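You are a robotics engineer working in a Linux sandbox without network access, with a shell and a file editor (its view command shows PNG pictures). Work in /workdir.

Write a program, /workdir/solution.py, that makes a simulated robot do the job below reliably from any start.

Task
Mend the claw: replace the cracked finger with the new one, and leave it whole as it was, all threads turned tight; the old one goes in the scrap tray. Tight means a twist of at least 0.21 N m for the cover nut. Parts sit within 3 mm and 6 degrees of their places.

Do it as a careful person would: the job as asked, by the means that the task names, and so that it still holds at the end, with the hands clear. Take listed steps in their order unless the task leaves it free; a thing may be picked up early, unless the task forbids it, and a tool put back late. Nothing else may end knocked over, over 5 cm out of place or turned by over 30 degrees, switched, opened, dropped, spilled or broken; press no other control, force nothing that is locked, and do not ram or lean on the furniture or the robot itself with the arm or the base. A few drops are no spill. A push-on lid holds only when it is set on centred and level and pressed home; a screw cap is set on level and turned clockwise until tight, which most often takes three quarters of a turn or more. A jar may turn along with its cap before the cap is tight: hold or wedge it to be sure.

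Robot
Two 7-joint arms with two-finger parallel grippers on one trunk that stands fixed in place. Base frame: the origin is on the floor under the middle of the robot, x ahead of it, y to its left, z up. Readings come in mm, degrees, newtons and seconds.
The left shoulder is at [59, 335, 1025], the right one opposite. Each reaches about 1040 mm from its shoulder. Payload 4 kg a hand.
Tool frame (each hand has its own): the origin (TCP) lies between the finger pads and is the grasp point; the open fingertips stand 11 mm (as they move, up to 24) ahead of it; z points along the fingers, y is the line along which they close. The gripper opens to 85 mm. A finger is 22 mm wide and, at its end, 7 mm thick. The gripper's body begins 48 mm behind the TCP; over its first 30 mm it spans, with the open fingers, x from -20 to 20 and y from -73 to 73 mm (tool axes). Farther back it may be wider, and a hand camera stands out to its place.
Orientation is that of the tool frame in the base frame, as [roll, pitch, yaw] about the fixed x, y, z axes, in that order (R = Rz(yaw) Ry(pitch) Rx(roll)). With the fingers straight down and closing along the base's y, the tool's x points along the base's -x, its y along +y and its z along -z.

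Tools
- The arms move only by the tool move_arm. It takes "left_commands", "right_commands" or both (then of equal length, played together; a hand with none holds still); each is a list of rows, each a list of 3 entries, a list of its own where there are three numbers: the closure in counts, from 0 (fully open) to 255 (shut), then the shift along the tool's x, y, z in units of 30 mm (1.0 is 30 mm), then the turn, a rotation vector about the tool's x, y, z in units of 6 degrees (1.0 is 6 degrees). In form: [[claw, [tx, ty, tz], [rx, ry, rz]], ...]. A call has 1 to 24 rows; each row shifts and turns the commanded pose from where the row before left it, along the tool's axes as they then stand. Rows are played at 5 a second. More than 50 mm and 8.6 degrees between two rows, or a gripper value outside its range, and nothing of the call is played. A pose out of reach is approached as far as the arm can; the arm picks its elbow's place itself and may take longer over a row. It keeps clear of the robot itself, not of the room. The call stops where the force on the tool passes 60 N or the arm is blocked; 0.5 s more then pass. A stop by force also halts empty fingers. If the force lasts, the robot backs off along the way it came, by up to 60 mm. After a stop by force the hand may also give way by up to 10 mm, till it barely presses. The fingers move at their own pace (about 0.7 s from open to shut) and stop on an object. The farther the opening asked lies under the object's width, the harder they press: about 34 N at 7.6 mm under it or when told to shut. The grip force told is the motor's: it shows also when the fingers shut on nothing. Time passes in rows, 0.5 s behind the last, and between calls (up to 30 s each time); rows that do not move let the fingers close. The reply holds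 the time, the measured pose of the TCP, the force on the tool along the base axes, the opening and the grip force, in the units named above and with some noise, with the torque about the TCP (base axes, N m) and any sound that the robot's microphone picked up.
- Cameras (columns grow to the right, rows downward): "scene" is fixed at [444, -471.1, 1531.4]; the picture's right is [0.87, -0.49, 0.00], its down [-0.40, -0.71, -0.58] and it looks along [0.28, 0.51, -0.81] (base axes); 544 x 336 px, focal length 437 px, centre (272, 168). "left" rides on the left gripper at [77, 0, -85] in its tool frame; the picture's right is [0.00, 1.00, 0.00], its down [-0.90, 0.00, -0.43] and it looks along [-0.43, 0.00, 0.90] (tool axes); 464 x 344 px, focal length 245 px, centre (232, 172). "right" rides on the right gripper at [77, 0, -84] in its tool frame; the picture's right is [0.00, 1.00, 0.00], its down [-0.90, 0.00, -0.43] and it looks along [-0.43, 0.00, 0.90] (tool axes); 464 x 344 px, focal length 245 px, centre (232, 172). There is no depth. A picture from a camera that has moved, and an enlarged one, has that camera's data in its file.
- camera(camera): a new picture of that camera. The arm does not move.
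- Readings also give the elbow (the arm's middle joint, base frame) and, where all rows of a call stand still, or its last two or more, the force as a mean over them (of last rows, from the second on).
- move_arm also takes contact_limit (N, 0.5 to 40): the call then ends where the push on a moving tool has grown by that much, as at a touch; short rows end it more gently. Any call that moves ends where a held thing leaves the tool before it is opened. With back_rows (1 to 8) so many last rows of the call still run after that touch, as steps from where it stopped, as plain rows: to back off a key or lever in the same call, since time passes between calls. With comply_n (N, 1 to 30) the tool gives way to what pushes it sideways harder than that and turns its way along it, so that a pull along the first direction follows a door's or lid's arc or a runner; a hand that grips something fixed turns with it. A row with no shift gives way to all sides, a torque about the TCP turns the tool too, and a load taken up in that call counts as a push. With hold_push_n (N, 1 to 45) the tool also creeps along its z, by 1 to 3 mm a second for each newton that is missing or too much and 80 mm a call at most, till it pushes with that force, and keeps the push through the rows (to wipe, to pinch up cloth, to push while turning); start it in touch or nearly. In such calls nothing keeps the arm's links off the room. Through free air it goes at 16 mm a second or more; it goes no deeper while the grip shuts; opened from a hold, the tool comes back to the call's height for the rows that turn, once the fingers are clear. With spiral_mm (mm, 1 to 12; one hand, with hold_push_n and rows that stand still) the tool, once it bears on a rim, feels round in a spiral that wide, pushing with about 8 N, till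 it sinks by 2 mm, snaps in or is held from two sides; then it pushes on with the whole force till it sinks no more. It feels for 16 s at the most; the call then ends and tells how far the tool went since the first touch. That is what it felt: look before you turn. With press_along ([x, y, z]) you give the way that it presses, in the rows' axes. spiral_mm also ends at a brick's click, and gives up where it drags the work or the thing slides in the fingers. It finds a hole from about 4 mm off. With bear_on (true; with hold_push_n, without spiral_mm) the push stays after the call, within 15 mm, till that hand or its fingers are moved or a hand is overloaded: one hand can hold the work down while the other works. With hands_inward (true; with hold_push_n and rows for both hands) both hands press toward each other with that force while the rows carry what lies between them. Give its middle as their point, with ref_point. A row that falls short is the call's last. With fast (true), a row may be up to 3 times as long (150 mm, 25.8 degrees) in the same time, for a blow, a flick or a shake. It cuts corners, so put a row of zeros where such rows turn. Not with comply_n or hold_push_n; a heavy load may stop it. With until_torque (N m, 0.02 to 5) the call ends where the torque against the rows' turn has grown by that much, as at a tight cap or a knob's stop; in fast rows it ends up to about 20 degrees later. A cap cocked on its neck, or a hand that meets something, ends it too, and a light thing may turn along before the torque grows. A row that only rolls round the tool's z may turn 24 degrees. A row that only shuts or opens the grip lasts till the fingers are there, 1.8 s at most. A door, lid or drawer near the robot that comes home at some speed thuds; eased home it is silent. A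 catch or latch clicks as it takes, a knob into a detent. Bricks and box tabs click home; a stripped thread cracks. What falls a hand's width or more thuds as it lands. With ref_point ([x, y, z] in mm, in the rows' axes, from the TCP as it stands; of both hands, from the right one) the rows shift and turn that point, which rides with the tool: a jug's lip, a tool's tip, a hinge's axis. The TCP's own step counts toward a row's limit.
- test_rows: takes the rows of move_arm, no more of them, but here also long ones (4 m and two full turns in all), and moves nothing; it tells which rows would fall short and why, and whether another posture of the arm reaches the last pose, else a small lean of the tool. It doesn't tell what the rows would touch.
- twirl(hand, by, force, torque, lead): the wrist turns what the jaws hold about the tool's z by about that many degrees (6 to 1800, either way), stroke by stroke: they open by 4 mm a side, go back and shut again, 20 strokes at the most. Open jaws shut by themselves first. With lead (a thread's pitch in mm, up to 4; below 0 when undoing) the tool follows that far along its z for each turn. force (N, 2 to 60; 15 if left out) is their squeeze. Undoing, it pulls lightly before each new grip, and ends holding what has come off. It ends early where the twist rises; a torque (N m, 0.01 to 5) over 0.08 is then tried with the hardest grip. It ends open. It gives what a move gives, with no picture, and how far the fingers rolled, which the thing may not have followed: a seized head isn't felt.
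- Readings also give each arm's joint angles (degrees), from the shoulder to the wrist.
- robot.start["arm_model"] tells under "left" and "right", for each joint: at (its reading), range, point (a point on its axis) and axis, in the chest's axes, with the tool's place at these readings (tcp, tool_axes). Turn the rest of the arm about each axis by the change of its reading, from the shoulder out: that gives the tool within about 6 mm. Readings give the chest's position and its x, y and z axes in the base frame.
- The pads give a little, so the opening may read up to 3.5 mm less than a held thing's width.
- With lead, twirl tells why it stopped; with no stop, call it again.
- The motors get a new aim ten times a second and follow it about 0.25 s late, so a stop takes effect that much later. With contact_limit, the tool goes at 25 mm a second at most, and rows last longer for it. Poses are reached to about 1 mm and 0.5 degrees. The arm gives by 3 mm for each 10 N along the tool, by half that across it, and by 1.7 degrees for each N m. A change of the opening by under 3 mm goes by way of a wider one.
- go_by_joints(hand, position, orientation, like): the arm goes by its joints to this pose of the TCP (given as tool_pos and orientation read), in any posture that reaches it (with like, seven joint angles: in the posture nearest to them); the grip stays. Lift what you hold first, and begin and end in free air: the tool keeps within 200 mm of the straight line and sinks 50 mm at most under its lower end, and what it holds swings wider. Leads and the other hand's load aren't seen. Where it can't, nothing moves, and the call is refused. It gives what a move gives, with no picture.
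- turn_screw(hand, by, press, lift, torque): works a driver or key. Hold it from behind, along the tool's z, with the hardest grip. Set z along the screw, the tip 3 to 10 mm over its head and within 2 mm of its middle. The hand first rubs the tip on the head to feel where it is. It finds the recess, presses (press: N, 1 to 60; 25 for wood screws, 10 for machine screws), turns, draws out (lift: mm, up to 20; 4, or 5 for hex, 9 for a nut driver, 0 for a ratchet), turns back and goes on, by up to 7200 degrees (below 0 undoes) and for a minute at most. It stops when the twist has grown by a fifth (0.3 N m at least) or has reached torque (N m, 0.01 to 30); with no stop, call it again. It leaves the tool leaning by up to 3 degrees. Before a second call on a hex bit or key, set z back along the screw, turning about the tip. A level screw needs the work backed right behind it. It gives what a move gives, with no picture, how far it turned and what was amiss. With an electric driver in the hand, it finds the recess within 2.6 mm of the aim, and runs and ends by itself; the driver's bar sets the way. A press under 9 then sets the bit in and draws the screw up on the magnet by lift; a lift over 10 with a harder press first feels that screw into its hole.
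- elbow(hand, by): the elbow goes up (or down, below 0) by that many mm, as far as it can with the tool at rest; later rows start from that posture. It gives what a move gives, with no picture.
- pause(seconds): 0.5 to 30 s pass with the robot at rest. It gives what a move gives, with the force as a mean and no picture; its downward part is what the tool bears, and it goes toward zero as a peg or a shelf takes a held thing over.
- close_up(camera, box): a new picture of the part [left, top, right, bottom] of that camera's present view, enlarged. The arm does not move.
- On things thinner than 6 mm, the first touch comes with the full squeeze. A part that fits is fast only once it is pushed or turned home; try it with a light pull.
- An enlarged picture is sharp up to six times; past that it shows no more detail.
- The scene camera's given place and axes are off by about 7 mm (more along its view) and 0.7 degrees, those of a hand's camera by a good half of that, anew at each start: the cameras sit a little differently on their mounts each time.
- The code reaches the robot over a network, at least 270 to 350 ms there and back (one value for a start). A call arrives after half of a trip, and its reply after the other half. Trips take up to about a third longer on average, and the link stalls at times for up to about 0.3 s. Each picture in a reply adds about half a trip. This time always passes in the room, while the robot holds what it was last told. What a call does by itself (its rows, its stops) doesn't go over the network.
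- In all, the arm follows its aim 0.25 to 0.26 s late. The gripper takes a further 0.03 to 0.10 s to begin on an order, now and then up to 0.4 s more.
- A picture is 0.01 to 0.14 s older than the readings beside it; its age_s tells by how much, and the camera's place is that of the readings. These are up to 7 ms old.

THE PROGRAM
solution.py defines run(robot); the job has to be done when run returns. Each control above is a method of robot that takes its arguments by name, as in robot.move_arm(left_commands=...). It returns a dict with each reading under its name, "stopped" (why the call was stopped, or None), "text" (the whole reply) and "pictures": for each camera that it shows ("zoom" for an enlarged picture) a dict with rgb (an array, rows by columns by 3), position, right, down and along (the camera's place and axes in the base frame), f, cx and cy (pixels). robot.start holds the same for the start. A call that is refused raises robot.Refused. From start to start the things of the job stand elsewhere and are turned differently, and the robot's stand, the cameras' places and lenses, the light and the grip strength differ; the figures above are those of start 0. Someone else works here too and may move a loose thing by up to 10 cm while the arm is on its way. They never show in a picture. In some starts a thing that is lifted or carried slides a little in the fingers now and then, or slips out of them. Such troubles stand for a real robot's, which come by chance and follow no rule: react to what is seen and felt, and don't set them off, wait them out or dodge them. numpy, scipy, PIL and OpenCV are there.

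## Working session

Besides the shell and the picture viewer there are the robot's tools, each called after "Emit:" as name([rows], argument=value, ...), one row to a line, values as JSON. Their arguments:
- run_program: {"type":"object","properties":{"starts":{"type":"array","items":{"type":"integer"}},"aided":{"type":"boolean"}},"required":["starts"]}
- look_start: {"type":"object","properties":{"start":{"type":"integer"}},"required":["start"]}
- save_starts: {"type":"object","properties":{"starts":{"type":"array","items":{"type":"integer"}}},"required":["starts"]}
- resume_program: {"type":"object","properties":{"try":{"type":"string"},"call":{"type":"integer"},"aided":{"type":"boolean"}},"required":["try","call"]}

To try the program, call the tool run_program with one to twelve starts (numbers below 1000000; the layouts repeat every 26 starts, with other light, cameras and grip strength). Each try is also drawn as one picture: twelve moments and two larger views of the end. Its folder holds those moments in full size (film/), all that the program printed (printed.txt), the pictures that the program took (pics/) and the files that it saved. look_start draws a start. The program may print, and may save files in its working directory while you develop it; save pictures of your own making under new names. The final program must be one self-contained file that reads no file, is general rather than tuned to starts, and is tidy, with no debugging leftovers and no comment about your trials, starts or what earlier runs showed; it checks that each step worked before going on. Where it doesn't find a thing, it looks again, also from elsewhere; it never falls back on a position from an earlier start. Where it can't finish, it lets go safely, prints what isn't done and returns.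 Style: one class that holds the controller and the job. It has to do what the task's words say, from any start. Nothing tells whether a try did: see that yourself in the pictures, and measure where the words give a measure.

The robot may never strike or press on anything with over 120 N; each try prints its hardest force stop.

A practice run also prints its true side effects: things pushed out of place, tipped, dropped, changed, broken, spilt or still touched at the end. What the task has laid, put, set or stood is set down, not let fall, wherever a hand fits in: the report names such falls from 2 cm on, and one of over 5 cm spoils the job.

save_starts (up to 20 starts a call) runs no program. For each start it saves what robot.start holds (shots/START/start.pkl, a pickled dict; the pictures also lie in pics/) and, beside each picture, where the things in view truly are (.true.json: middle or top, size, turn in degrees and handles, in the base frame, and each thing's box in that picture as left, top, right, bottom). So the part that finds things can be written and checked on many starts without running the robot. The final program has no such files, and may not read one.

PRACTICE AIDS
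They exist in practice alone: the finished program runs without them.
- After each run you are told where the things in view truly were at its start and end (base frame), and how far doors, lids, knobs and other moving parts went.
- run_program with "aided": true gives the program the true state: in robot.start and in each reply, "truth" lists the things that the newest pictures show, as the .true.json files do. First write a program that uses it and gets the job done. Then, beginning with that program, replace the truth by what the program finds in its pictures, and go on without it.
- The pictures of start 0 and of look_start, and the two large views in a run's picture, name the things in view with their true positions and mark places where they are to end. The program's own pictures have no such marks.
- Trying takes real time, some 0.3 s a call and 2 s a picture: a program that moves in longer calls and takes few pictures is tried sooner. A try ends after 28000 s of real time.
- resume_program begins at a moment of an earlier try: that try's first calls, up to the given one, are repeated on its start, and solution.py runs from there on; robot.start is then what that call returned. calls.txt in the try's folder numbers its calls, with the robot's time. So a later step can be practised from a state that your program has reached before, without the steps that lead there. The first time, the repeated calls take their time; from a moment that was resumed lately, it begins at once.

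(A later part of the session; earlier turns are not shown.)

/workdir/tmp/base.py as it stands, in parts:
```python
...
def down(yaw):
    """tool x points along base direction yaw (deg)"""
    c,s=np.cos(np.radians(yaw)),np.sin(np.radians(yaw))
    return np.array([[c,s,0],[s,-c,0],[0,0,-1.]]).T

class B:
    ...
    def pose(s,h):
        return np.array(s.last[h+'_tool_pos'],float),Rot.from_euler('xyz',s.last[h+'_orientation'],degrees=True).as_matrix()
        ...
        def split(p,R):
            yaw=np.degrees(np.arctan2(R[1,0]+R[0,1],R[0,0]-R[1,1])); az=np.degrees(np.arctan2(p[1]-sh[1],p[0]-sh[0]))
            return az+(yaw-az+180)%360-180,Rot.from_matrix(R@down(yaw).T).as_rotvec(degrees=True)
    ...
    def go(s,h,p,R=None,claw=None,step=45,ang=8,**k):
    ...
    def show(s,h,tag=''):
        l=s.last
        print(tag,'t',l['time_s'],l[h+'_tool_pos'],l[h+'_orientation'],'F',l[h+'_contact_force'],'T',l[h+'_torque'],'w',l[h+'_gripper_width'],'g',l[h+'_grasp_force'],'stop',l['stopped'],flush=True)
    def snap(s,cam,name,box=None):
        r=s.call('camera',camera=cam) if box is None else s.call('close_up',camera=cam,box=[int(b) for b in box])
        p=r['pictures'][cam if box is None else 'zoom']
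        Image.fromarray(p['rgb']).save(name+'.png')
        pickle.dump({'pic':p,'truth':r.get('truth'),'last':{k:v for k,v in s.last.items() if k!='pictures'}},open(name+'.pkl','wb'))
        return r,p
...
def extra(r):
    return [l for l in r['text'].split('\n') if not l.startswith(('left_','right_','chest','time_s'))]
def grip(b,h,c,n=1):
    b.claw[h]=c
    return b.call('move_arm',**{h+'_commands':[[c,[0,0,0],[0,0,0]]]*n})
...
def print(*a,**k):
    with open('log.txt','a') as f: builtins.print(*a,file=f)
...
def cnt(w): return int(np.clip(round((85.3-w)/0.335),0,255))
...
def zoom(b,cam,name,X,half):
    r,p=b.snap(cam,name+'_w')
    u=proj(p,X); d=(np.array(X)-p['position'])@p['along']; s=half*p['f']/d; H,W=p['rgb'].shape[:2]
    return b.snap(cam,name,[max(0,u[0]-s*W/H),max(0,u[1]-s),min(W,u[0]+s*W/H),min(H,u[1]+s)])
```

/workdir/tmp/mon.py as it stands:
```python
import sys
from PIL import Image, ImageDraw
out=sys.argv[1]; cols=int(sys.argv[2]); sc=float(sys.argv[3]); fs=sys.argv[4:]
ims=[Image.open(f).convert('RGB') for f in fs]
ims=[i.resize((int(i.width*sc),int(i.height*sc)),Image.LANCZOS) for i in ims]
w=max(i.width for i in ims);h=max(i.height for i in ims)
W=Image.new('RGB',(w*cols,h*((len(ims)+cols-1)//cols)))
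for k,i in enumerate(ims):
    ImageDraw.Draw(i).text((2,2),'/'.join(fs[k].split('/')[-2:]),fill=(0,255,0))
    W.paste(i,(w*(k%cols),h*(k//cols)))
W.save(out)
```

View /workdir/tmp/v.png

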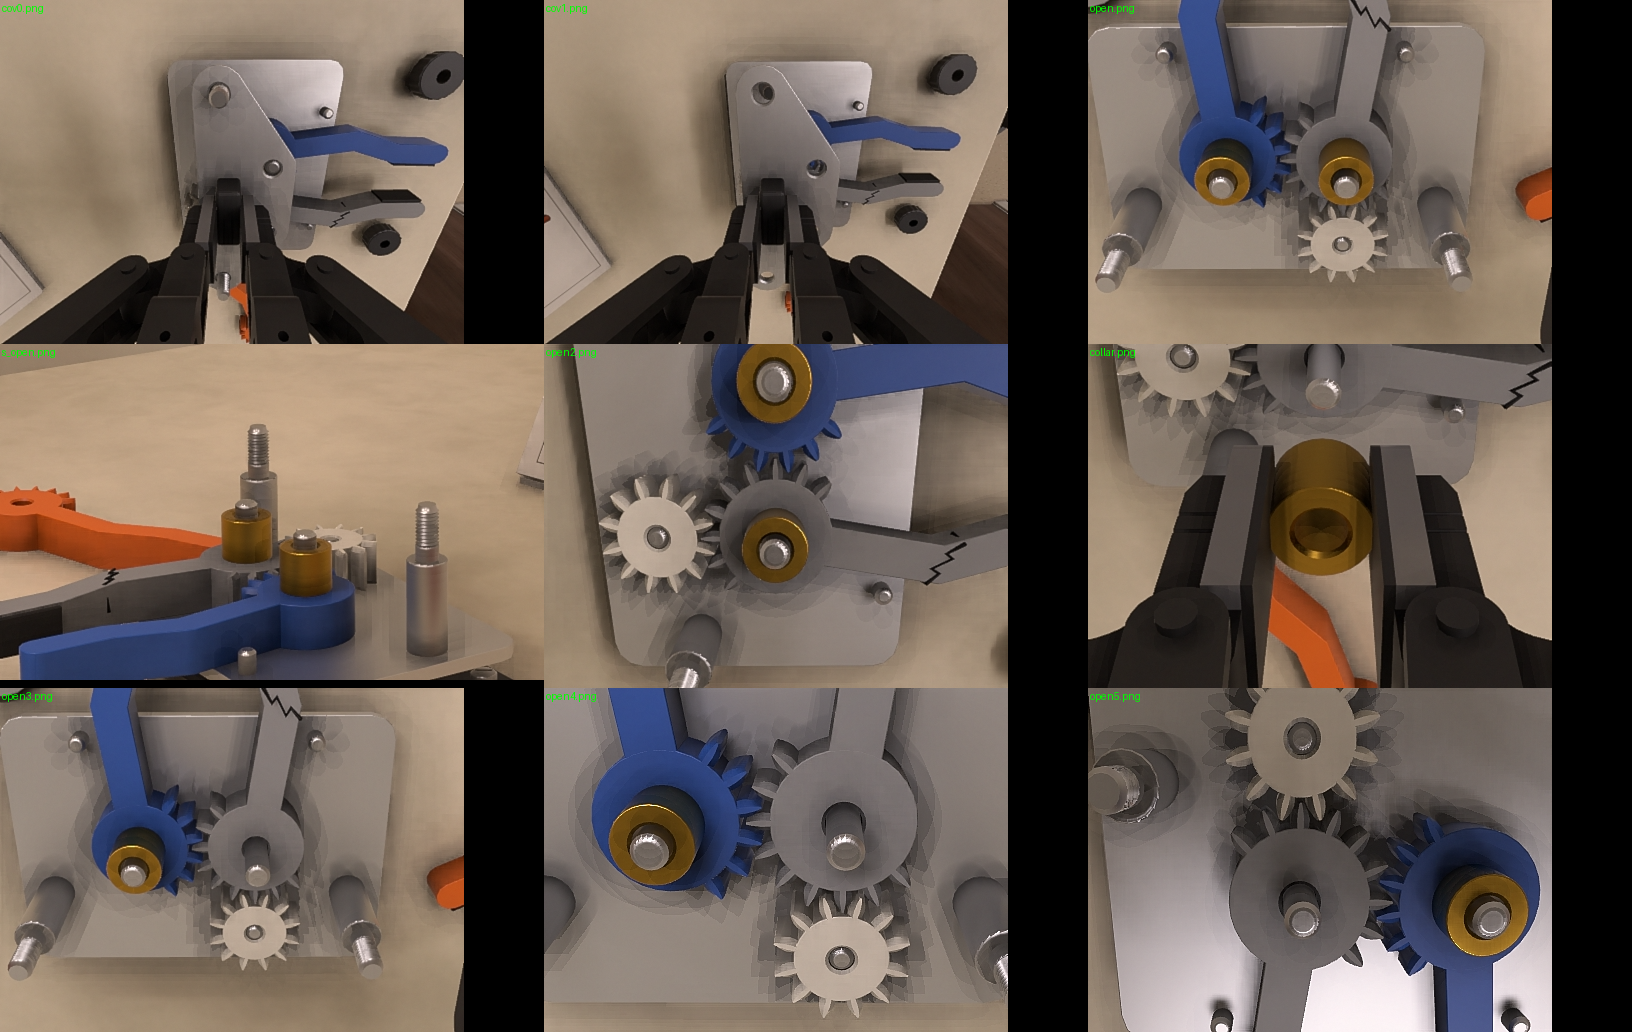

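```bash
cd /workdir
cat tmp/base.py > solution.py; cat >> solution.py <<'E'
def run(robot):
    b=B(robot)
    T={t['name']:t for t in robot.start['truth']}
    def upd():
        for t in b.last['truth']: T[t['name']]=t
    yaw=T['claw cover']['yaw']+90; Rz=lambda a:Rot.from_euler('z',a,degrees=True).as_matrix()
    o=np.array(T['claw cover']['centre'])-Rz(yaw)@[13,0,0]; o[2]=0
    W=lambda u,v,z:o+Rz(yaw)@[u,v,z]
    h='left' if o[1]>-200 else 'right'; sh=np.array([59,335 if h=='left' else -335])
    print('claw',o,yaw)
    for i,(u,v,z,a) in enumerate([(-30,0,960,0),(-20,0,880,0),(-10,0,890,90),(-10,0,890,-90)]):
        b.go(h,W(u,v,z),down(yaw+a)); b.show(h); zoom(b,h,f'cal{i}',W(-20,0,790),75)
    f=T['new finger']; fy=f['yaw']+90
    for cyc in range(4):
        f=T['new finger']; fy=f['yaw']+90
        g=np.array(f['centre'])+Rz(fy)@[41.5-31,3+5.3,0]
        az=np.degrees(np.arctan2(*(g[:2]-sh)[::-1])); ty=az+(fy-9.7-az+90)%180-90
        b.go(h,[*g[:2],900],down(ty),claw=0); zoom(b,h,f'f{cyc}',f['centre'],70); upd(); print('before',f['centre'],f['yaw'],'now',T['new finger']['centre'],T['new finger']['yaw'])
        b.go(h,[*g[:2],800],claw=cnt(35)); upd();print('at 800',T['new finger']['centre'],T['new finger']['yaw'])
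        if np.linalg.norm(np.array(f['centre'])-T['new finger']['centre'])>4: print('MOVED'); b.go(h,[*g[:2],900]);continue
        b.go(h,[*g[:2],767],step=10,contact_limit=10); grip(b,h,255); b.show(h,'grip')
        def rel(tag):
            upd(); f=T['new finger']; p,R=b.pose(h)
            print('  ',tag,b.last['time_s'],np.round(R.T@(f['centre']-p),0),round((f['yaw']-b.last[h+'_orientation'][2])%360),f['tilt'],f['foot_top_z'],'w',b.last[h+'_gripper_width'],b.last['stopped'],[e for e in extra(b.last) if 'joints' not in e])
        rel('g')
        for d in ([0,0,800],[0,0,850],[-40,0,850],[-40,30,850],[0,0,850],[-40,0,850],[0,0,850],[0,0,800]):
            b.go(h,np.array([*g[:2],0])+d); rel(str(d))
        b.snap(h,f'held{cyc}')
        b.go(h,[*g[:2],760],step=5,contact_limit=4); grip(b,h,cnt(35)); b.go(h,[*g[:2],900]); b.snap(h,f'after{cyc}'); upd()
E
```

```text
(no output)
```

Emit:
run_program(starts=[1,3,4,9,10,11,12,16,18,20,22,25], aided=true)

```text
start 1: the program ran to its end; ended at 119 s after 88 calls; force stops 0; side effects: none; picture: runs/009_start1/film.png
truly, at the start (base frame, mm): blue finger middle [587.0, 364.0, 772.0], turned -45.0 degrees; new finger middle [465.0, 427.0, 748.0], turned -53.0 degrees; claw cover middle [614.0, 416.0, 807.0], turned -45.0 degrees; cover nut middle [584.0, 465.0, 809.0], turned -45.0 degrees; cover nut middle [663.0, 386.0, 809.0], turned -45.0 degrees; cracked finger middle [563.0, 390.0, 772.0], turned -45.0 degrees; scrap top [783.0, 274.0, 744.0], turned -45.0 degrees; leaflet middle [674.0, 608.0, 873.0], turned -42.0 degrees
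truly, at the end (base frame, mm): blue finger middle [587.0, 364.0, 772.0], turned -45.0 degrees; new finger middle [462.0, 429.0, 748.0], turned -54.0 degrees; claw cover middle [614.0, 416.0, 807.0], turned -45.0 degrees; cover nut middle [584.0, 465.0, 809.0], turned -45.0 degrees; cover nut middle [663.0, 386.0, 809.0], turned -45.0 degrees; cracked finger middle [563.0, 390.0, 772.0], turned -45.0 degrees; scrap top [783.0, 274.0, 744.0], turned -45.0 degrees; leaflet middle [674.0, 608.0, 873.0], turned -42.0 degrees; scrap tray middle [783.0, 274.0, 752.0], turned -45.0 degrees

start 3: the program ran to its end; ended at 113 s after 88 calls; force stops 0; side effects: none; picture: runs/009_start3/film.png
truly, at the start (base frame, mm): blue finger middle [622.0, -58.0, 772.0], turned -90.0 degrees; new finger middle [646.0, 91.0, 748.0], turned -47.0 degrees; brass collar middle [666.0, -20.0, 788.0], turned -90.0 degrees; brass collar middle [666.0, -60.0, 788.0], turned -90.0 degrees; claw cover middle [679.0, -40.0, 807.0], turned -90.0 degrees; cover nut middle [692.0, 16.0, 809.0], turned -90.0 degrees; cover nut middle [692.0, -96.0, 809.0], turned -90.0 degrees; cracked finger middle [624.0, -23.0, 772.0], turned -90.0 degrees; scrap top [698.0, -260.0, 744.0], turned -90.0 degrees; scrap tray middle [698.0, -260.0, 752.0], turned -90.0 degrees; purple t-shirt middle [662.0, -504.0, 764.0], its own corners (two of the hem, then the upper outer ends) [[594.0, -515.0, 741.0], [619.0, -512.0, 742.0], [695.0, -549.0, 741.0], [587.0, -395.0, 741.0]], the middle of its top edge [708.0, -454.0, 742.0], 20% lying open
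truly, at the end (base frame, mm): pinion middle [701.0, -20.0, 772.0], turned -75.0 degrees; blue finger middle [622.0, -58.0, 772.0], turned -90.0 degrees; new finger middle [644.0, 94.0, 748.0], turned -50.0 degrees; brass collar middle [666.0, -20.0, 788.0], turned -90.0 degrees; brass collar middle [666.0, -60.0, 788.0], turned -90.0 degrees; claw cover middle [679.0, -40.0, 807.0], turned -90.0 degrees; cover nut middle [692.0, 16.0, 809.0], turned -90.0 degrees; cover nut middle [692.0, -96.0, 809.0], turned -90.0 degrees; cracked finger middle [624.0, -23.0, 772.0], turned -90.0 degrees; scrap top [698.0, -260.0, 744.0], turned -90.0 degrees; leaflet middle [955.0, 48.0, 873.0], turned -76.0 degrees; scrap tray middle [698.0, -260.0, 752.0], turned -90.0 degrees; purple t-shirt middle [662.0, -504.0, 764.0], its own corners (two of the hem, then the upper outer ends) [[594.0, -515.0, 741.0], [619.0, -512.0, 742.0], [695.0, -549.0, 741.0], [587.0, -395.0, 741.0]], the middle of its top edge [708.0, -454.0, 742.0], 20% lying open

start 4: the program ran to its end; ended at 122 s after 88 calls; force stops 0; side effects: none; picture: runs/009_start4/film.png
truly, at the start (base frame, mm): blue finger middle [551.0, 400.0, 772.0], turned -45.0 degrees; new finger middle [495.0, 669.0, 748.0], turned 154.0 degrees; brass collar middle [556.0, 457.0, 788.0], turned -45.0 degrees; brass collar middle [584.0, 429.0, 788.0], turned -45.0 degrees; claw cover middle [579.0, 452.0, 807.0], turned -45.0 degrees; cover nut middle [549.0, 501.0, 809.0], turned -45.0 degrees; cover nut middle [628.0, 422.0, 809.0], turned -45.0 degrees; cracked finger middle [528.0, 425.0, 772.0], turned -45.0 degrees; scrap top [697.0, 378.0, 744.0], turned 136.0 degrees; scrap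 tray middle [697.0, 378.0, 752.0], turned 136.0 degrees
truly, at the end (base frame, mm): pinion middle [580.0, 482.0, 772.0], turned -30.0 degrees; blue finger middle [551.0, 400.0, 772.0], turned -45.0 degrees; new finger middle [498.0, 669.0, 748.0], turned 153.0 degrees; brass collar middle [556.0, 457.0, 788.0], turned -45.0 degrees; brass collar middle [584.0, 429.0, 788.0], turned -45.0 degrees; claw cover middle [579.0, 452.0, 807.0], turned -45.0 degrees; cover nut middle [549.0, 501.0, 809.0], turned -45.0 degrees; cover nut middle [628.0, 422.0, 809.0], turned -45.0 degrees; cracked finger middle [528.0, 425.0, 772.0], turned -45.0 degrees; scrap top [697.0, 378.0, 744.0], turned 136.0 degrees; leaflet middle [786.0, 651.0, 873.0], turned -45.0 degrees; scrap tray middle [697.0, 378.0, 752.0], turned 136.0 degrees

start 9: the program ran to its end; ended at 126 s after 88 calls; force stops 0; side effects: none; picture: runs/009_start9/film.png
truly, at the start (base frame, mm): blue finger middle [622.0, -8.0, 772.0], turned -90.0 degrees; new finger middle [634.0, 337.0, 748.0], turned 1.0 degrees; brass collar middle [666.0, 30.0, 788.0], turned -90.0 degrees; brass collar middle [666.0, -10.0, 788.0], turned -90.0 degrees; claw cover middle [679.0, 10.0, 807.0], turned -90.0 degrees; cover nut middle [692.0, 66.0, 809.0], turned -90.0 degrees; cover nut middle [692.0, -46.0, 809.0], turned -90.0 degrees; cracked finger middle [624.0, 27.0, 772.0], turned -90.0 degrees; scrap top [698.0, -210.0, 744.0], turned -90.0 degrees
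truly, at the end (base frame, mm): pinion middle [701.0, 30.0, 772.0], turned -75.0 degrees; blue finger middle [622.0, -8.0, 772.0], turned -90.0 degrees; new finger middle [633.0, 339.0, 748.0], turned -1.0 degrees; brass collar middle [666.0, -10.0, 788.0], turned -90.0 degrees; claw cover middle [679.0, 10.0, 807.0], turned -90.0 degrees; cover nut middle [692.0, 66.0, 809.0], turned -90.0 degrees; cover nut middle [692.0, -46.0, 809.0], turned -90.0 degrees; cracked finger middle [624.0, 27.0, 772.0], turned -90.0 degrees; scrap top [698.0, -210.0, 744.0], turned -90.0 degrees

start 10: the program ran to its end; ended at 85 s after 60 calls; force stops 0; side effects: none; picture: runs/009_start10/film.png
truly, at the start (base frame, mm): blue finger middle [587.0, 435.0, 772.0], turned -45.0 degrees; new finger middle [435.0, 620.0, 748.0], turned 91.0 degrees; brass collar middle [591.0, 492.0, 788.0], turned -45.0 degrees; brass collar middle [619.0, 464.0, 788.0], turned -45.0 degrees; claw cover middle [614.0, 487.0, 807.0], turned -45.0 degrees; cover nut middle [584.0, 536.0, 809.0], turned -45.0 degrees; cover nut middle [663.0, 457.0, 809.0], turned -45.0 degrees; cracked finger middle [563.0, 461.0, 772.0], turned -45.0 degrees; scrap top [783.0, 345.0, 744.0], turned -45.0 degrees; door lever middle [12.0, 679.0, 1021.0], turned to -0.0 degrees (shut 0.0, open 40.0)
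truly, at the end (base frame, mm): blue finger middle [587.0, 435.0, 772.0], turned -45.0 degrees; new finger middle [376.0, 668.0, 748.0], turned 93.0 degrees; brass collar middle [619.0, 464.0, 788.0], turned -45.0 degrees; claw cover middle [614.0, 487.0, 807.0], turned -45.0 degrees; cover nut middle [584.0, 536.0, 809.0], turned -45.0 degrees; cover nut middle [663.0, 457.0, 809.0], turned -45.0 degrees; cracked finger middle [563.0, 461.0, 772.0], turned -45.0 degrees; scrap top [783.0, 345.0, 744.0], turned -45.0 degrees; door lever middle [12.0, 679.0, 1021.0], turned to -0.0 degrees (shut 0.0, open 40.0)
truly, parts that move: door lever turns from 0 (shut) to 40 (open) degrees: -0 at the start, -0 to -0 on the way, -0 at the end

start 11: the program ran to its end; ended at 114 s after 88 calls; force stops 0; side effects: none; picture: runs/009_start11/film.png
truly, at the start (base frame, mm): blue finger middle [364.0, -516.0, 772.0], turned -135.0 degrees; new finger middle [681.0, -358.0, 748.0], turned 145.0 degrees; brass collar middle [393.0, -549.0, 788.0], turned -135.0 degrees; claw cover middle [416.0, -544.0, 807.0], turned -135.0 degrees; cover nut middle [465.0, -513.0, 809.0], turned -135.0 degrees; cover nut middle [386.0, -593.0, 809.0], turned -135.0 degrees; cracked finger middle [390.0, -493.0, 772.0], turned -135.0 degrees; scrap top [274.0, -713.0, 744.0], turned -135.0 degrees; door lever middle [609.0, 59.0, 1021.0], turned to -0.0 degrees (shut 0.0, open 40.0); door middle [404.0, 263.0, 999.0], turned to 0.0 degrees (shut 0.0, open 100.0); scrap tray middle [274.0, -713.0, 752.0], turned -135.0 degrees; leaflet middle [571.0, -801.0, 873.0], turned -141.0 degrees
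truly, at the end (base frame, mm): pinion middle [446.0, -545.0, 772.0], turned -120.0 degrees; blue finger middle [364.0, -516.0, 772.0], turned -135.0 degrees; new finger middle [685.0, -360.0, 748.0], turned 143.0 degrees; brass collar middle [393.0, -549.0, 788.0], turned -135.0 degrees; claw cover middle [416.0, -544.0, 807.0], turned -135.0 degrees; cover nut middle [465.0, -513.0, 809.0], turned -135.0 degrees; cover nut middle [386.0, -593.0, 809.0], turned -135.0 degrees; cracked finger middle [390.0, -493.0, 772.0], turned -135.0 degrees; scrap top [274.0, -713.0, 744.0], turned -135.0 degrees; door lever middle [609.0, 59.0, 1021.0], turned to -0.0 degrees (shut 0.0, open 40.0); door middle [404.0, 263.0, 999.0], turned to 0.0 degrees (shut 0.0, open 100.0); leaflet middle [571.0, -801.0, 873.0], turned -141.0 degrees
truly, parts that move: door lever turns from 0 (shut) to 40 (open) degrees: -0 at the start, -0 to -0 on the way, -0 at the end; door turns from 0 (shut) to 100 (open) degrees: 0 at the start, 0 to 0 on the way, 0 at the end

start 12: the program ran to its end; ended at 85 s after 60 calls; force stops 0; side effects: none; picture: runs/009_start12/film.png
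truly, at the start (base frame, mm): blue finger middle [622.0, 42.0, 772.0], turned -90.0 degrees; new finger middle [721.0, 206.0, 748.0], turned 58.0 degrees; brass collar middle [666.0, 80.0, 788.0], turned -90.0 degrees; brass collar middle [666.0, 40.0, 788.0], turned -90.0 degrees; claw cover middle [679.0, 60.0, 807.0], turned -90.0 degrees; cover nut middle [692.0, 116.0, 809.0], turned -90.0 degrees; cover nut middle [692.0, 4.0, 809.0], turned -90.0 degrees; cracked finger middle [624.0, 77.0, 772.0], turned -90.0 degrees; scrap top [698.0, -160.0, 744.0], turned -90.0 degrees; scrap tray middle [698.0, -160.0, 752.0], turned -90.0 degrees; purple t-shirt middle [662.0, -403.0, 764.0], its own corners (two of the hem, then the upper outer ends) [[594.0, -414.0, 741.0], [619.0, -412.0, 742.0], [695.0, -449.0, 741.0], [587.0, -294.0, 741.0]], the middle of its top edge [708.0, -354.0, 742.0], 20% lying open; door lever middle [389.0, 622.0, 1021.0], turned to -0.0 degrees (shut 0.0, open 40.0)
truly, at the end (base frame, mm): blue finger middle [622.0, 42.0, 772.0], turned -90.0 degrees; new finger middle [695.0, 264.0, 748.0], turned 61.0 degrees; brass collar middle [666.0, 80.0, 788.0], turned -90.0 degrees; brass collar middle [666.0, 40.0, 788.0], turned -90.0 degrees; claw cover middle [679.0, 60.0, 807.0], turned -90.0 degrees; cover nut middle [692.0, 116.0, 809.0], turned -90.0 degrees; cover nut middle [692.0, 4.0, 809.0], turned -90.0 degrees; cracked finger middle [624.0, 77.0, 772.0], turned -90.0 degrees; scrap top [698.0, -160.0, 744.0], turned -90.0 degrees; scrap tray middle [698.0, -160.0, 752.0], turned -90.0 degrees; leaflet middle [998.0, 99.0, 873.0], turned -94.0 degrees; purple t-shirt middle [662.0, -403.0, 764.0], its own corners (two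 of the hem, then the upper outer ends) [[594.0, -414.0, 741.0], [619.0, -412.0, 742.0], [695.0, -449.0, 741.0], [587.0, -294.0, 741.0]], the middle of its top edge [708.0, -354.0, 742.0], 20% lying open
truly, parts that move: door lever turns from 0 (shut) to 40 (open) degrees: -0 at the start, -0 to -0 on the way, -0 at the end

start 16: the program ran to its end; ended at 125 s after 88 calls; force stops 0; side effects: none; picture: runs/009_start16/film.png
truly, at the start (base frame, mm): blue finger middle [622.0, 399.0, 772.0], turned -45.0 degrees; new finger middle [465.0, 505.0, 748.0], turned -91.0 degrees; claw cover middle [650.0, 452.0, 807.0], turned -45.0 degrees; cover nut middle [619.0, 501.0, 809.0], turned -45.0 degrees; cover nut middle [699.0, 421.0, 809.0], turned -45.0 degrees; cracked finger middle [599.0, 425.0, 772.0], turned -45.0 degrees; scrap top [819.0, 310.0, 744.0], turned -45.0 degrees; door lever middle [47.0, 644.0, 1021.0], turned to -0.0 degrees (shut 0.0, open 40.0)
truly, at the end (base frame, mm): blue finger middle [622.0, 399.0, 772.0], turned -45.0 degrees; new finger middle [466.0, 508.0, 748.0], turned -94.0 degrees; claw cover middle [650.0, 452.0, 807.0], turned -45.0 degrees; cover nut middle [619.0, 501.0, 809.0], turned -45.0 degrees; cover nut middle [699.0, 421.0, 809.0], turned -45.0 degrees; cracked finger middle [599.0, 425.0, 772.0], turned -45.0 degrees; scrap top [819.0, 310.0, 744.0], turned -45.0 degrees; leaflet middle [753.0, 738.0, 873.0], turned -48.0 degrees; scrap tray middle [819.0, 310.0, 752.0], turned -45.0 degrees
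truly, parts that move: door lever turns from 0 (shut) to 40 (open) degrees: -0 at the start, -0 to -0 on the way, -0 at the end

start 18: the program ran to its end; ended at 110 s after 88 calls; force stops 0; side effects: none; picture: runs/009_start18/film.png
truly, at the start (base frame, mm): pinion middle [616.0, 517.0, 772.0], turned -30.0 degrees; blue finger middle [587.0, 435.0, 772.0], turned -45.0 degrees; new finger middle [467.0, 511.0, 748.0], turned -60.0 degrees; brass collar middle [619.0, 464.0, 788.0], turned -45.0 degrees; claw cover middle [614.0, 487.0, 807.0], turned -45.0 degrees; cover nut middle [584.0, 536.0, 809.0], turned -45.0 degrees; cover nut middle [663.0, 457.0, 809.0], turned -45.0 degrees; cracked finger middle [563.0, 461.0, 772.0], turned -45.0 degrees; scrap top [730.0, 399.0, 744.0], turned 152.0 degrees
truly, at the end (base frame, mm): pinion middle [616.0, 517.0, 772.0], turned -30.0 degrees; blue finger middle [587.0, 435.0, 772.0], turned -45.0 degrees; new finger middle [465.0, 514.0, 748.0], turned -62.0 degrees; brass collar middle [619.0, 464.0, 788.0], turned -45.0 degrees; claw cover middle [614.0, 487.0, 807.0], turned -45.0 degrees; cover nut middle [584.0, 536.0, 809.0], turned -45.0 degrees; cover nut middle [663.0, 457.0, 809.0], turned -45.0 degrees; cracked finger middle [563.0, 461.0, 772.0], turned -45.0 degrees; scrap top [730.0, 399.0, 744.0], turned 152.0 degrees; scrap tray middle [730.0, 399.0, 752.0], turned 152.0 degrees; leaflet middle [866.0, 677.0, 873.0], turned -33.0 degrees

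start 20: the program ran to its end; ended at 112 s after 88 calls; force stops 0; side effects: none; picture: runs/009_start20/film.png
truly, at the start (base frame, mm): blue finger middle [622.0, -58.0, 772.0], turned -90.0 degrees; new finger middle [650.0, 134.0, 748.0], turned -174.0 degrees; brass collar middle [666.0, -20.0, 788.0], turned -90.0 degrees; brass collar middle [666.0, -60.0, 788.0], turned -90.0 degrees; claw cover middle [679.0, -40.0, 807.0], turned -90.0 degrees; cover nut middle [692.0, 16.0, 809.0], turned -90.0 degrees; cover nut middle [692.0, -96.0, 809.0], turned -90.0 degrees; cracked finger middle [624.0, -23.0, 772.0], turned -90.0 degrees; scrap top [698.0, -260.0, 744.0], turned -90.0 degrees; scrap tray middle [698.0, -260.0, 752.0], turned -90.0 degrees; purple t-shirt middle [662.0, -504.0, 764.0], its own corners (two of the hem, then the upper outer ends) [[594.0, -515.0, 741.0], [619.0, -512.0, 742.0], [695.0, -549.0, 741.0], [587.0, -395.0, 741.0]], the middle of its top edge [708.0, -454.0, 742.0], 20% lying open
truly, at the end (base frame, mm): blue finger middle [622.0, -58.0, 772.0], turned -90.0 degrees; new finger middle [654.0, 136.0, 748.0], turned -177.0 degrees; brass collar middle [666.0, -20.0, 788.0], turned -90.0 degrees; claw cover middle [679.0, -40.0, 807.0], turned -90.0 degrees; cover nut middle [692.0, 16.0, 809.0], turned -90.0 degrees; cover nut middle [692.0, -96.0, 809.0], turned -90.0 degrees; cracked finger middle [624.0, -23.0, 772.0], turned -90.0 degrees; scrap top [698.0, -260.0, 744.0], turned -90.0 degrees; scrap tray middle [698.0, -260.0, 752.0], turned -90.0 degrees; leaflet middle [945.0, -141.0, 873.0], turned -87.0 degrees; purple t-shirt middle [662.0, -504.0, 764.0], its own corners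 (two of the hem, then the upper outer ends) [[594.0, -515.0, 741.0], [619.0, -512.0, 742.0], [695.0, -549.0, 741.0], [587.0, -395.0, 741.0]], the middle of its top edge [708.0, -454.0, 742.0], 20% lying open

start 22: the program ran to its end; ended at 120 s after 89 calls; force stops 0; side effects: none; picture: runs/009_start22/film.png
truly, at the start (base frame, mm): blue finger middle [399.0, -551.0, 772.0], turned -135.0 degrees; new finger middle [614.0, -467.0, 748.0], turned -20.0 degrees; brass collar middle [428.0, -584.0, 788.0], turned -135.0 degrees; claw cover middle [452.0, -579.0, 807.0], turned -135.0 degrees; cover nut middle [501.0, -549.0, 809.0], turned -135.0 degrees; cover nut middle [421.0, -628.0, 809.0], turned -135.0 degrees; cracked finger middle [425.0, -528.0, 772.0], turned -135.0 degrees; scrap top [386.0, -692.0, 744.0], turned 44.0 degrees; door lever middle [644.0, 24.0, 1021.0], turned to -0.0 degrees (shut 0.0, open 40.0); door middle [440.0, 228.0, 999.0], turned to 0.0 degrees (shut 0.0, open 100.0); scrap tray middle [386.0, -692.0, 752.0], turned 44.0 degrees
truly, at the end (base frame, mm): pinion middle [482.0, -581.0, 772.0], turned -120.0 degrees; blue finger middle [399.0, -551.0, 772.0], turned -135.0 degrees; new finger middle [611.0, -466.0, 748.0], turned -22.0 degrees; brass collar middle [428.0, -584.0, 788.0], turned -135.0 degrees; claw cover middle [452.0, -579.0, 807.0], turned -135.0 degrees; cover nut middle [501.0, -549.0, 809.0], turned -135.0 degrees; cover nut middle [421.0, -628.0, 809.0], turned -135.0 degrees; cracked finger middle [425.0, -528.0, 772.0], turned -135.0 degrees; scrap top [386.0, -692.0, 744.0], turned 44.0 degrees; door lever middle [644.0, 24.0, 1021.0], turned to -0.0 degrees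 (shut 0.0, open 40.0); door middle [440.0, 228.0, 999.0], turned to 0.0 degrees (shut 0.0, open 100.0); leaflet middle [683.0, -794.0, 873.0], turned -125.0 degrees; scrap tray middle [386.0, -692.0, 752.0], turned 44.0 degrees
truly, parts that move: door lever turns from 0 (shut) to 40 (open) degrees: -0 at the start, -0 to -0 on the way, -0 at the end; door turns from 0 (shut) to 100 (open) degrees: 0 at the start, 0 to 0 on the way, 0 at the end

start 25: the program ran to its end; ended at 101 s after 74 calls; force stops 0; side effects: none; picture: runs/009_start25/film.png
truly, at the start (base frame, mm): blue finger middle [622.0, 42.0, 772.0], turned -90.0 degrees; new finger middle [625.0, 356.0, 748.0], turned -15.0 degrees; brass collar middle [666.0, 80.0, 788.0], turned -90.0 degrees; brass collar middle [666.0, 40.0, 788.0], turned -90.0 degrees; claw cover middle [679.0, 60.0, 807.0], turned -90.0 degrees; cover nut middle [692.0, 116.0, 809.0], turned -90.0 degrees; cover nut middle [692.0, 4.0, 809.0], turned -90.0 degrees; cracked finger middle [624.0, 77.0, 772.0], turned -90.0 degrees; scrap top [698.0, -160.0, 744.0], turned -90.0 degrees; door lever middle [389.0, 622.0, 1021.0], turned to -0.0 degrees (shut 0.0, open 40.0); scrap tray middle [698.0, -160.0, 752.0], turned -90.0 degrees
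truly, at the end (base frame, mm): pinion middle [701.0, 80.0, 772.0], turned -75.0 degrees; blue finger middle [622.0, 42.0, 772.0], turned -90.0 degrees; new finger middle [547.0, 301.0, 748.0], turned -19.0 degrees; brass collar middle [666.0, 80.0, 788.0], turned -90.0 degrees; brass collar middle [666.0, 40.0, 788.0], turned -90.0 degrees; claw cover middle [679.0, 60.0, 807.0], turned -90.0 degrees; cover nut middle [692.0, 116.0, 809.0], turned -90.0 degrees; cover nut middle [692.0, 4.0, 809.0], turned -90.0 degrees; cracked finger middle [624.0, 77.0, 772.0], turned -90.0 degrees; scrap top [698.0, -160.0, 744.0], turned -90.0 degrees; door lever middle [389.0, 622.0, 1021.0], turned to -0.0 degrees (shut 0.0, open 40.0); scrap tray middle [698.0, -160.0, 752.0], turned -90.0 degrees
truly, parts that move: door lever turns from 0 (shut) to 40 (open) degrees: -0 at the start, -0 to -0 on the way, -0 at the end
```

```bash
cd /workdir; for s in 10 12 25; do echo == $s; grep -E 'before|at 800|MOVED' runs/009_start$s/log.txt; done; for s in 1 3 4 9 10 11 12 16 18 20 22 25; do echo == $s; python3 - <<E
import re
o=''
for l in open('runs/009_start$s/log.txt'):
    if l.startswith('grip'): o+='\n'+re.search(r'w \S+ g \S+',l).group(0); prev=None
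    m=re.match(r'   (g|\[.*?\]) (\S+) (\[.*?\]) (\d+) (\S+) (\[.*?\]) w (\S+) (.*)',l)
    if m:
        v=[int(float(x)) for x in m.group(3)[1:-1].split()]+[int(m.group(5))]
        if prev is None or max(abs(a-b) for a,b in zip(v,prev))>1 or m.group(8)!='None []':
            o+=f' | {m.group(2)} {v} {m.group(8) if m.group(8)!="None []" else ""}'; prev=v
print(o.strip())
E
done
```

```text
== 10
before [435.0, 620.0, 748.0] 91.0 now [435.0, 620.0, 748.0] 91.0
at 800 [435.0, 620.0, 748.0] 91.0
before [435.0, 620.0, 748.0] 90.0 now [435.0, 620.0, 748.0] 90.0
at 800 [404.0, 646.0, 748.0] 92.0
MOVED
before [404.0, 646.0, 748.0] 92.0 now [376.0, 670.0, 748.0] 93.0
at 800 [376.0, 670.0, 748.0] 93.0
MOVED
before [376.0, 670.0, 748.0] 93.0 now [376.0, 670.0, 748.0] 93.0
at 800 [376.0, 670.0, 748.0] 93.0
== 12
before [721.0, 206.0, 748.0] 58.0 now [721.0, 206.0, 748.0] 58.0
at 800 [696.0, 257.0, 748.0] 60.0
MOVED
before [696.0, 257.0, 748.0] 60.0 now [692.0, 264.0, 748.0] 60.0
at 800 [692.0, 264.0, 748.0] 60.0
MOVED
before [692.0, 264.0, 748.0] 60.0 now [692.0, 264.0, 748.0] 60.0
at 800 [692.0, 264.0, 748.0] 60.0
before [692.0, 263.0, 748.0] 59.0 now [692.0, 263.0, 748.0] 59.0
at 800 [692.0, 263.0, 748.0] 59.0
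== 25
before [625.0, 356.0, 748.0] -15.0 now [625.0, 356.0, 748.0] -15.0
at 800 [548.0, 299.0, 748.0] -18.0
MOVED
before [548.0, 299.0, 748.0] -18.0 now [548.0, 299.0, 748.0] -18.0
at 800 [548.0, 299.0, 748.0] -18.0
before [548.0, 299.0, 748.0] -18.0 now [548.0, 299.0, 748.0] -18.0
at 800 [548.0, 299.0, 748.0] -18.0
before [547.0, 300.0, 748.0] -19.0 now [547.0, 300.0, 748.0] -19.0
at 800 [547.0, 300.0, 748.0] -19.0
== 1
w 12.1 g 38.1 | 28.0 [-10, 9, 19, 0] 
w 11.5 g 37.5 | 53.2 [-9, 10, 19, 0] 
w 11.8 g 38.0 | 78.0 [-11, 9, 19, 0]  | 80.3 [-9, 9, 19, 0] 
w 12.0 g 38.1 | 103.0 [-10, 9, 20, 0]
== 3
w 11.8 g 44.7 | 29.5 [-10, 9, 19, 0] 
w 11.9 g 44.6 | 52.4 [-10, 9, 20, 0] 
w 12.3 g 45.1 | 74.9 [-8, 9, 19, 0] 
w 11.6 g 44.8 | 97.6 [-9, 9, 19, 0]
== 4
w 11.9 g 43.0 | 29.2 [9, -9, 19, 0] 
w 11.9 g 42.9 | 53.4 [9, -9, 19, 0] 
w 12.2 g 42.8 | 79.4 [8, -9, 19, 0] 
w 11.7 g 42.7 | 105.8 [9, -9, 19, 0]
== 9
w 11.8 g 36.8 | 32.8 [-10, 9, 20, 0] 
w 12.1 g 36.9 | 57.9 [-8, 10, 19, 0] 
w 12.0 g 36.6 | 82.9 [-10, 9, 21, 0] 
w 11.8 g 36.4 | 109.1 [-8, 10, 19, 0]  | 112.2 [-8, 9, 95, 0]  | 113.3 [-8, 9, 102, 0] stopped in row 1 (left hand): the held thing left the tool; the commanded pose is now the measured one ['stopped in row 1 (left hand): the held thing left the tool; the commanded pose is now the measured one'] | 114.5 [-30, 54, 103, 0]  | 115.8 [-7, 9, 101, 0]  | 116.9 [2, 47, 102, 0]  | 118.0 [-7, 10, 101, 0]  | 119.3 [-7, 9, 51, 0]
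== 10
w 12.1 g 40.5 | 29.3 [9, -9, 20, 0] 
w 12.3 g 41.2 | 66.8 [10, -9, 19, 0]
== 11
w 11.9 g 40.5 | 29.1 [9, -9, 18, 0] 
w 12.0 g 40.8 | 51.5 [10, -9, 19, 0] 
w 11.6 g 40.0 | 76.7 [10, -9, 19, 0] 
w 11.6 g 40.6 | 99.1 [8, -9, 20, 0]
== 12
w 11.9 g 45.1 | 41.3 [9, -9, 19, 0] 
w 12.0 g 44.6 | 66.7 [10, -9, 18, 0]  | 67.9 [11, -10, 51, 0]  | 69.0 [11, -10, 52, 0] stopped in row 1 (left hand): the held thing left the tool; the commanded pose is now the measured one ['stopped in row 1 (left hand): the held thing left the tool; the commanded pose is now the measured one'] | 70.4 [42, -36, 100, 0]  | 72.3 [61, -13, 101, 0]  | 73.6 [10, -11, 101, 0]  | 75.5 [42, -37, 100, 0]  | 77.3 [11, -10, 101, 0]  | 78.6 [11, -11, 51, 0]
== 16
w 11.7 g 48.8 | 28.1 [-8, 9, 18, 0] 
w 12.0 g 49.1 | 53.3 [-10, 9, 21, 0] 
w 12.1 g 48.7 | 80.2 [-10, 9, 19, 0] 
w 11.8 g 48.3 | 106.7 [-8, 10, 19, 0]
== 18
w 12.1 g 37.8 | 27.0 [-10, 9, 18, 0] 
w 12.4 g 37.0 | 49.8 [-9, 9, 20, 0] 
w 11.5 g 38.1 | 72.4 [-9, 10, 19, 0] 
w 12.0 g 37.3 | 95.0 [-9, 10, 20, 0]
== 20
w 11.9 g 34.8 | 26.6 [-10, 9, 20, 0] 
w 11.4 g 34.7 | 48.8 [-9, 9, 19, 0] 
w 12.3 g 34.8 | 71.6 [-9, 9, 19, 0] 
w 12.0 g 35.0 | 95.7 [-10, 9, 18, 0]
== 22
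w 12.1 g 44.1 | 32.0 [-9, 10, 19, 0] 
w 11.8 g 43.5 | 55.6 [-9, 9, 20, 0] 
w 12.0 g 43.9 | 79.3 [-9, 9, 19, 0] 
w 12.2 g 43.7 | 103.5 [-8, 9, 19, 0]
== 25
w 11.5 g 35.2 | 37.5 [-10, 9, 21, 0] 
w 11.9 g 34.4 | 61.2 [-8, 9, 20, 0] 
w 12.0 g 34.2 | 85.2 [-8, 10, 20, 0]
```

```bash
cd /workdir
cat > tmp/ortho.py <<'E'
import pickle, numpy as np, cv2, sys
from PIL import Image, ImageDraw
def ortho(p,o,yaw,z,ur,vr,res):
    us=np.arange(ur[0],ur[1],1/res); vs=np.arange(vr[1],vr[0],-1/res)
    U,V=np.meshgrid(us,vs); c,s=np.cos(np.radians(yaw)),np.sin(np.radians(yaw))
    X=np.stack([o[0]+c*U-s*V,o[1]+s*U+c*V,U*0+z],-1)-p['position']
    d=X@p['along']
    im=cv2.remap(p['rgb'],(p['cx']-.5+p['f']*(X@p['right'])/d).astype('f4'),(p['cy']-.5+p['f']*(X@p['down'])/d).astype('f4'),cv2.INTER_CUBIC)
    im=Image.fromarray(im); dr=ImageDraw.Draw(im)
    st=10 if res>2 else 50
    for u in range(ur[0]//st*st,ur[1],st):
        dr.text(((u-ur[0])*res,0),str(u),fill=(0,255,0))
        for v in range(vr[0]//st*st,vr[1],st):
            x,y=(u-ur[0])*res,(vr[1]-v)*res; dr.ellipse([x-1,y-1,x+1,y+1],fill=(0,255,0))
    for v in range(vr[0]//st*st,vr[1],st): dr.text((0,(vr[1]-v)*res),str(v),fill=(0,255,0))
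    return im
if __name__=='__main__':
    L=lambda f:pickle.load(open(f,'rb'))
    ortho(L('runs/009_start20/cal0.pkl')['pic'],(666,-40),0,780,(-120,70),(-90,90),4).save('tmp/a.png')
    d=L('runs/009_start20/f0.pkl'); t=[t for t in d['truth'] if t['name']=='new finger'][0]
    a=np.radians(t['yaw']+90); o=np.array(t['centre'][:2])+np.array([[np.cos(a),-np.sin(a)],[np.sin(a),np.cos(a)]])@[41.5,3]
    ortho(d['pic'],o,t['yaw']+90,756,(-120,70),(-90,90),4).save('tmp/b.png')
    ortho(L('runs/009_start20/cal1.pkl')['pic'],(666,-40),0,801,(-120,70),(-90,90),4).save('tmp/c.png')
    ortho(L('shots/20/start.pkl')['pictures']['scene'],(666,-40),0,740,(-300,600),(-400,600),.72).save('tmp/d.png')
E
python3 tmp/ortho.py; python3 tmp/mon.py tmp/v.png 2 1 tmp/a.png tmp/b.png tmp/c.png tmp/d.png
```

```text
(no output)
```

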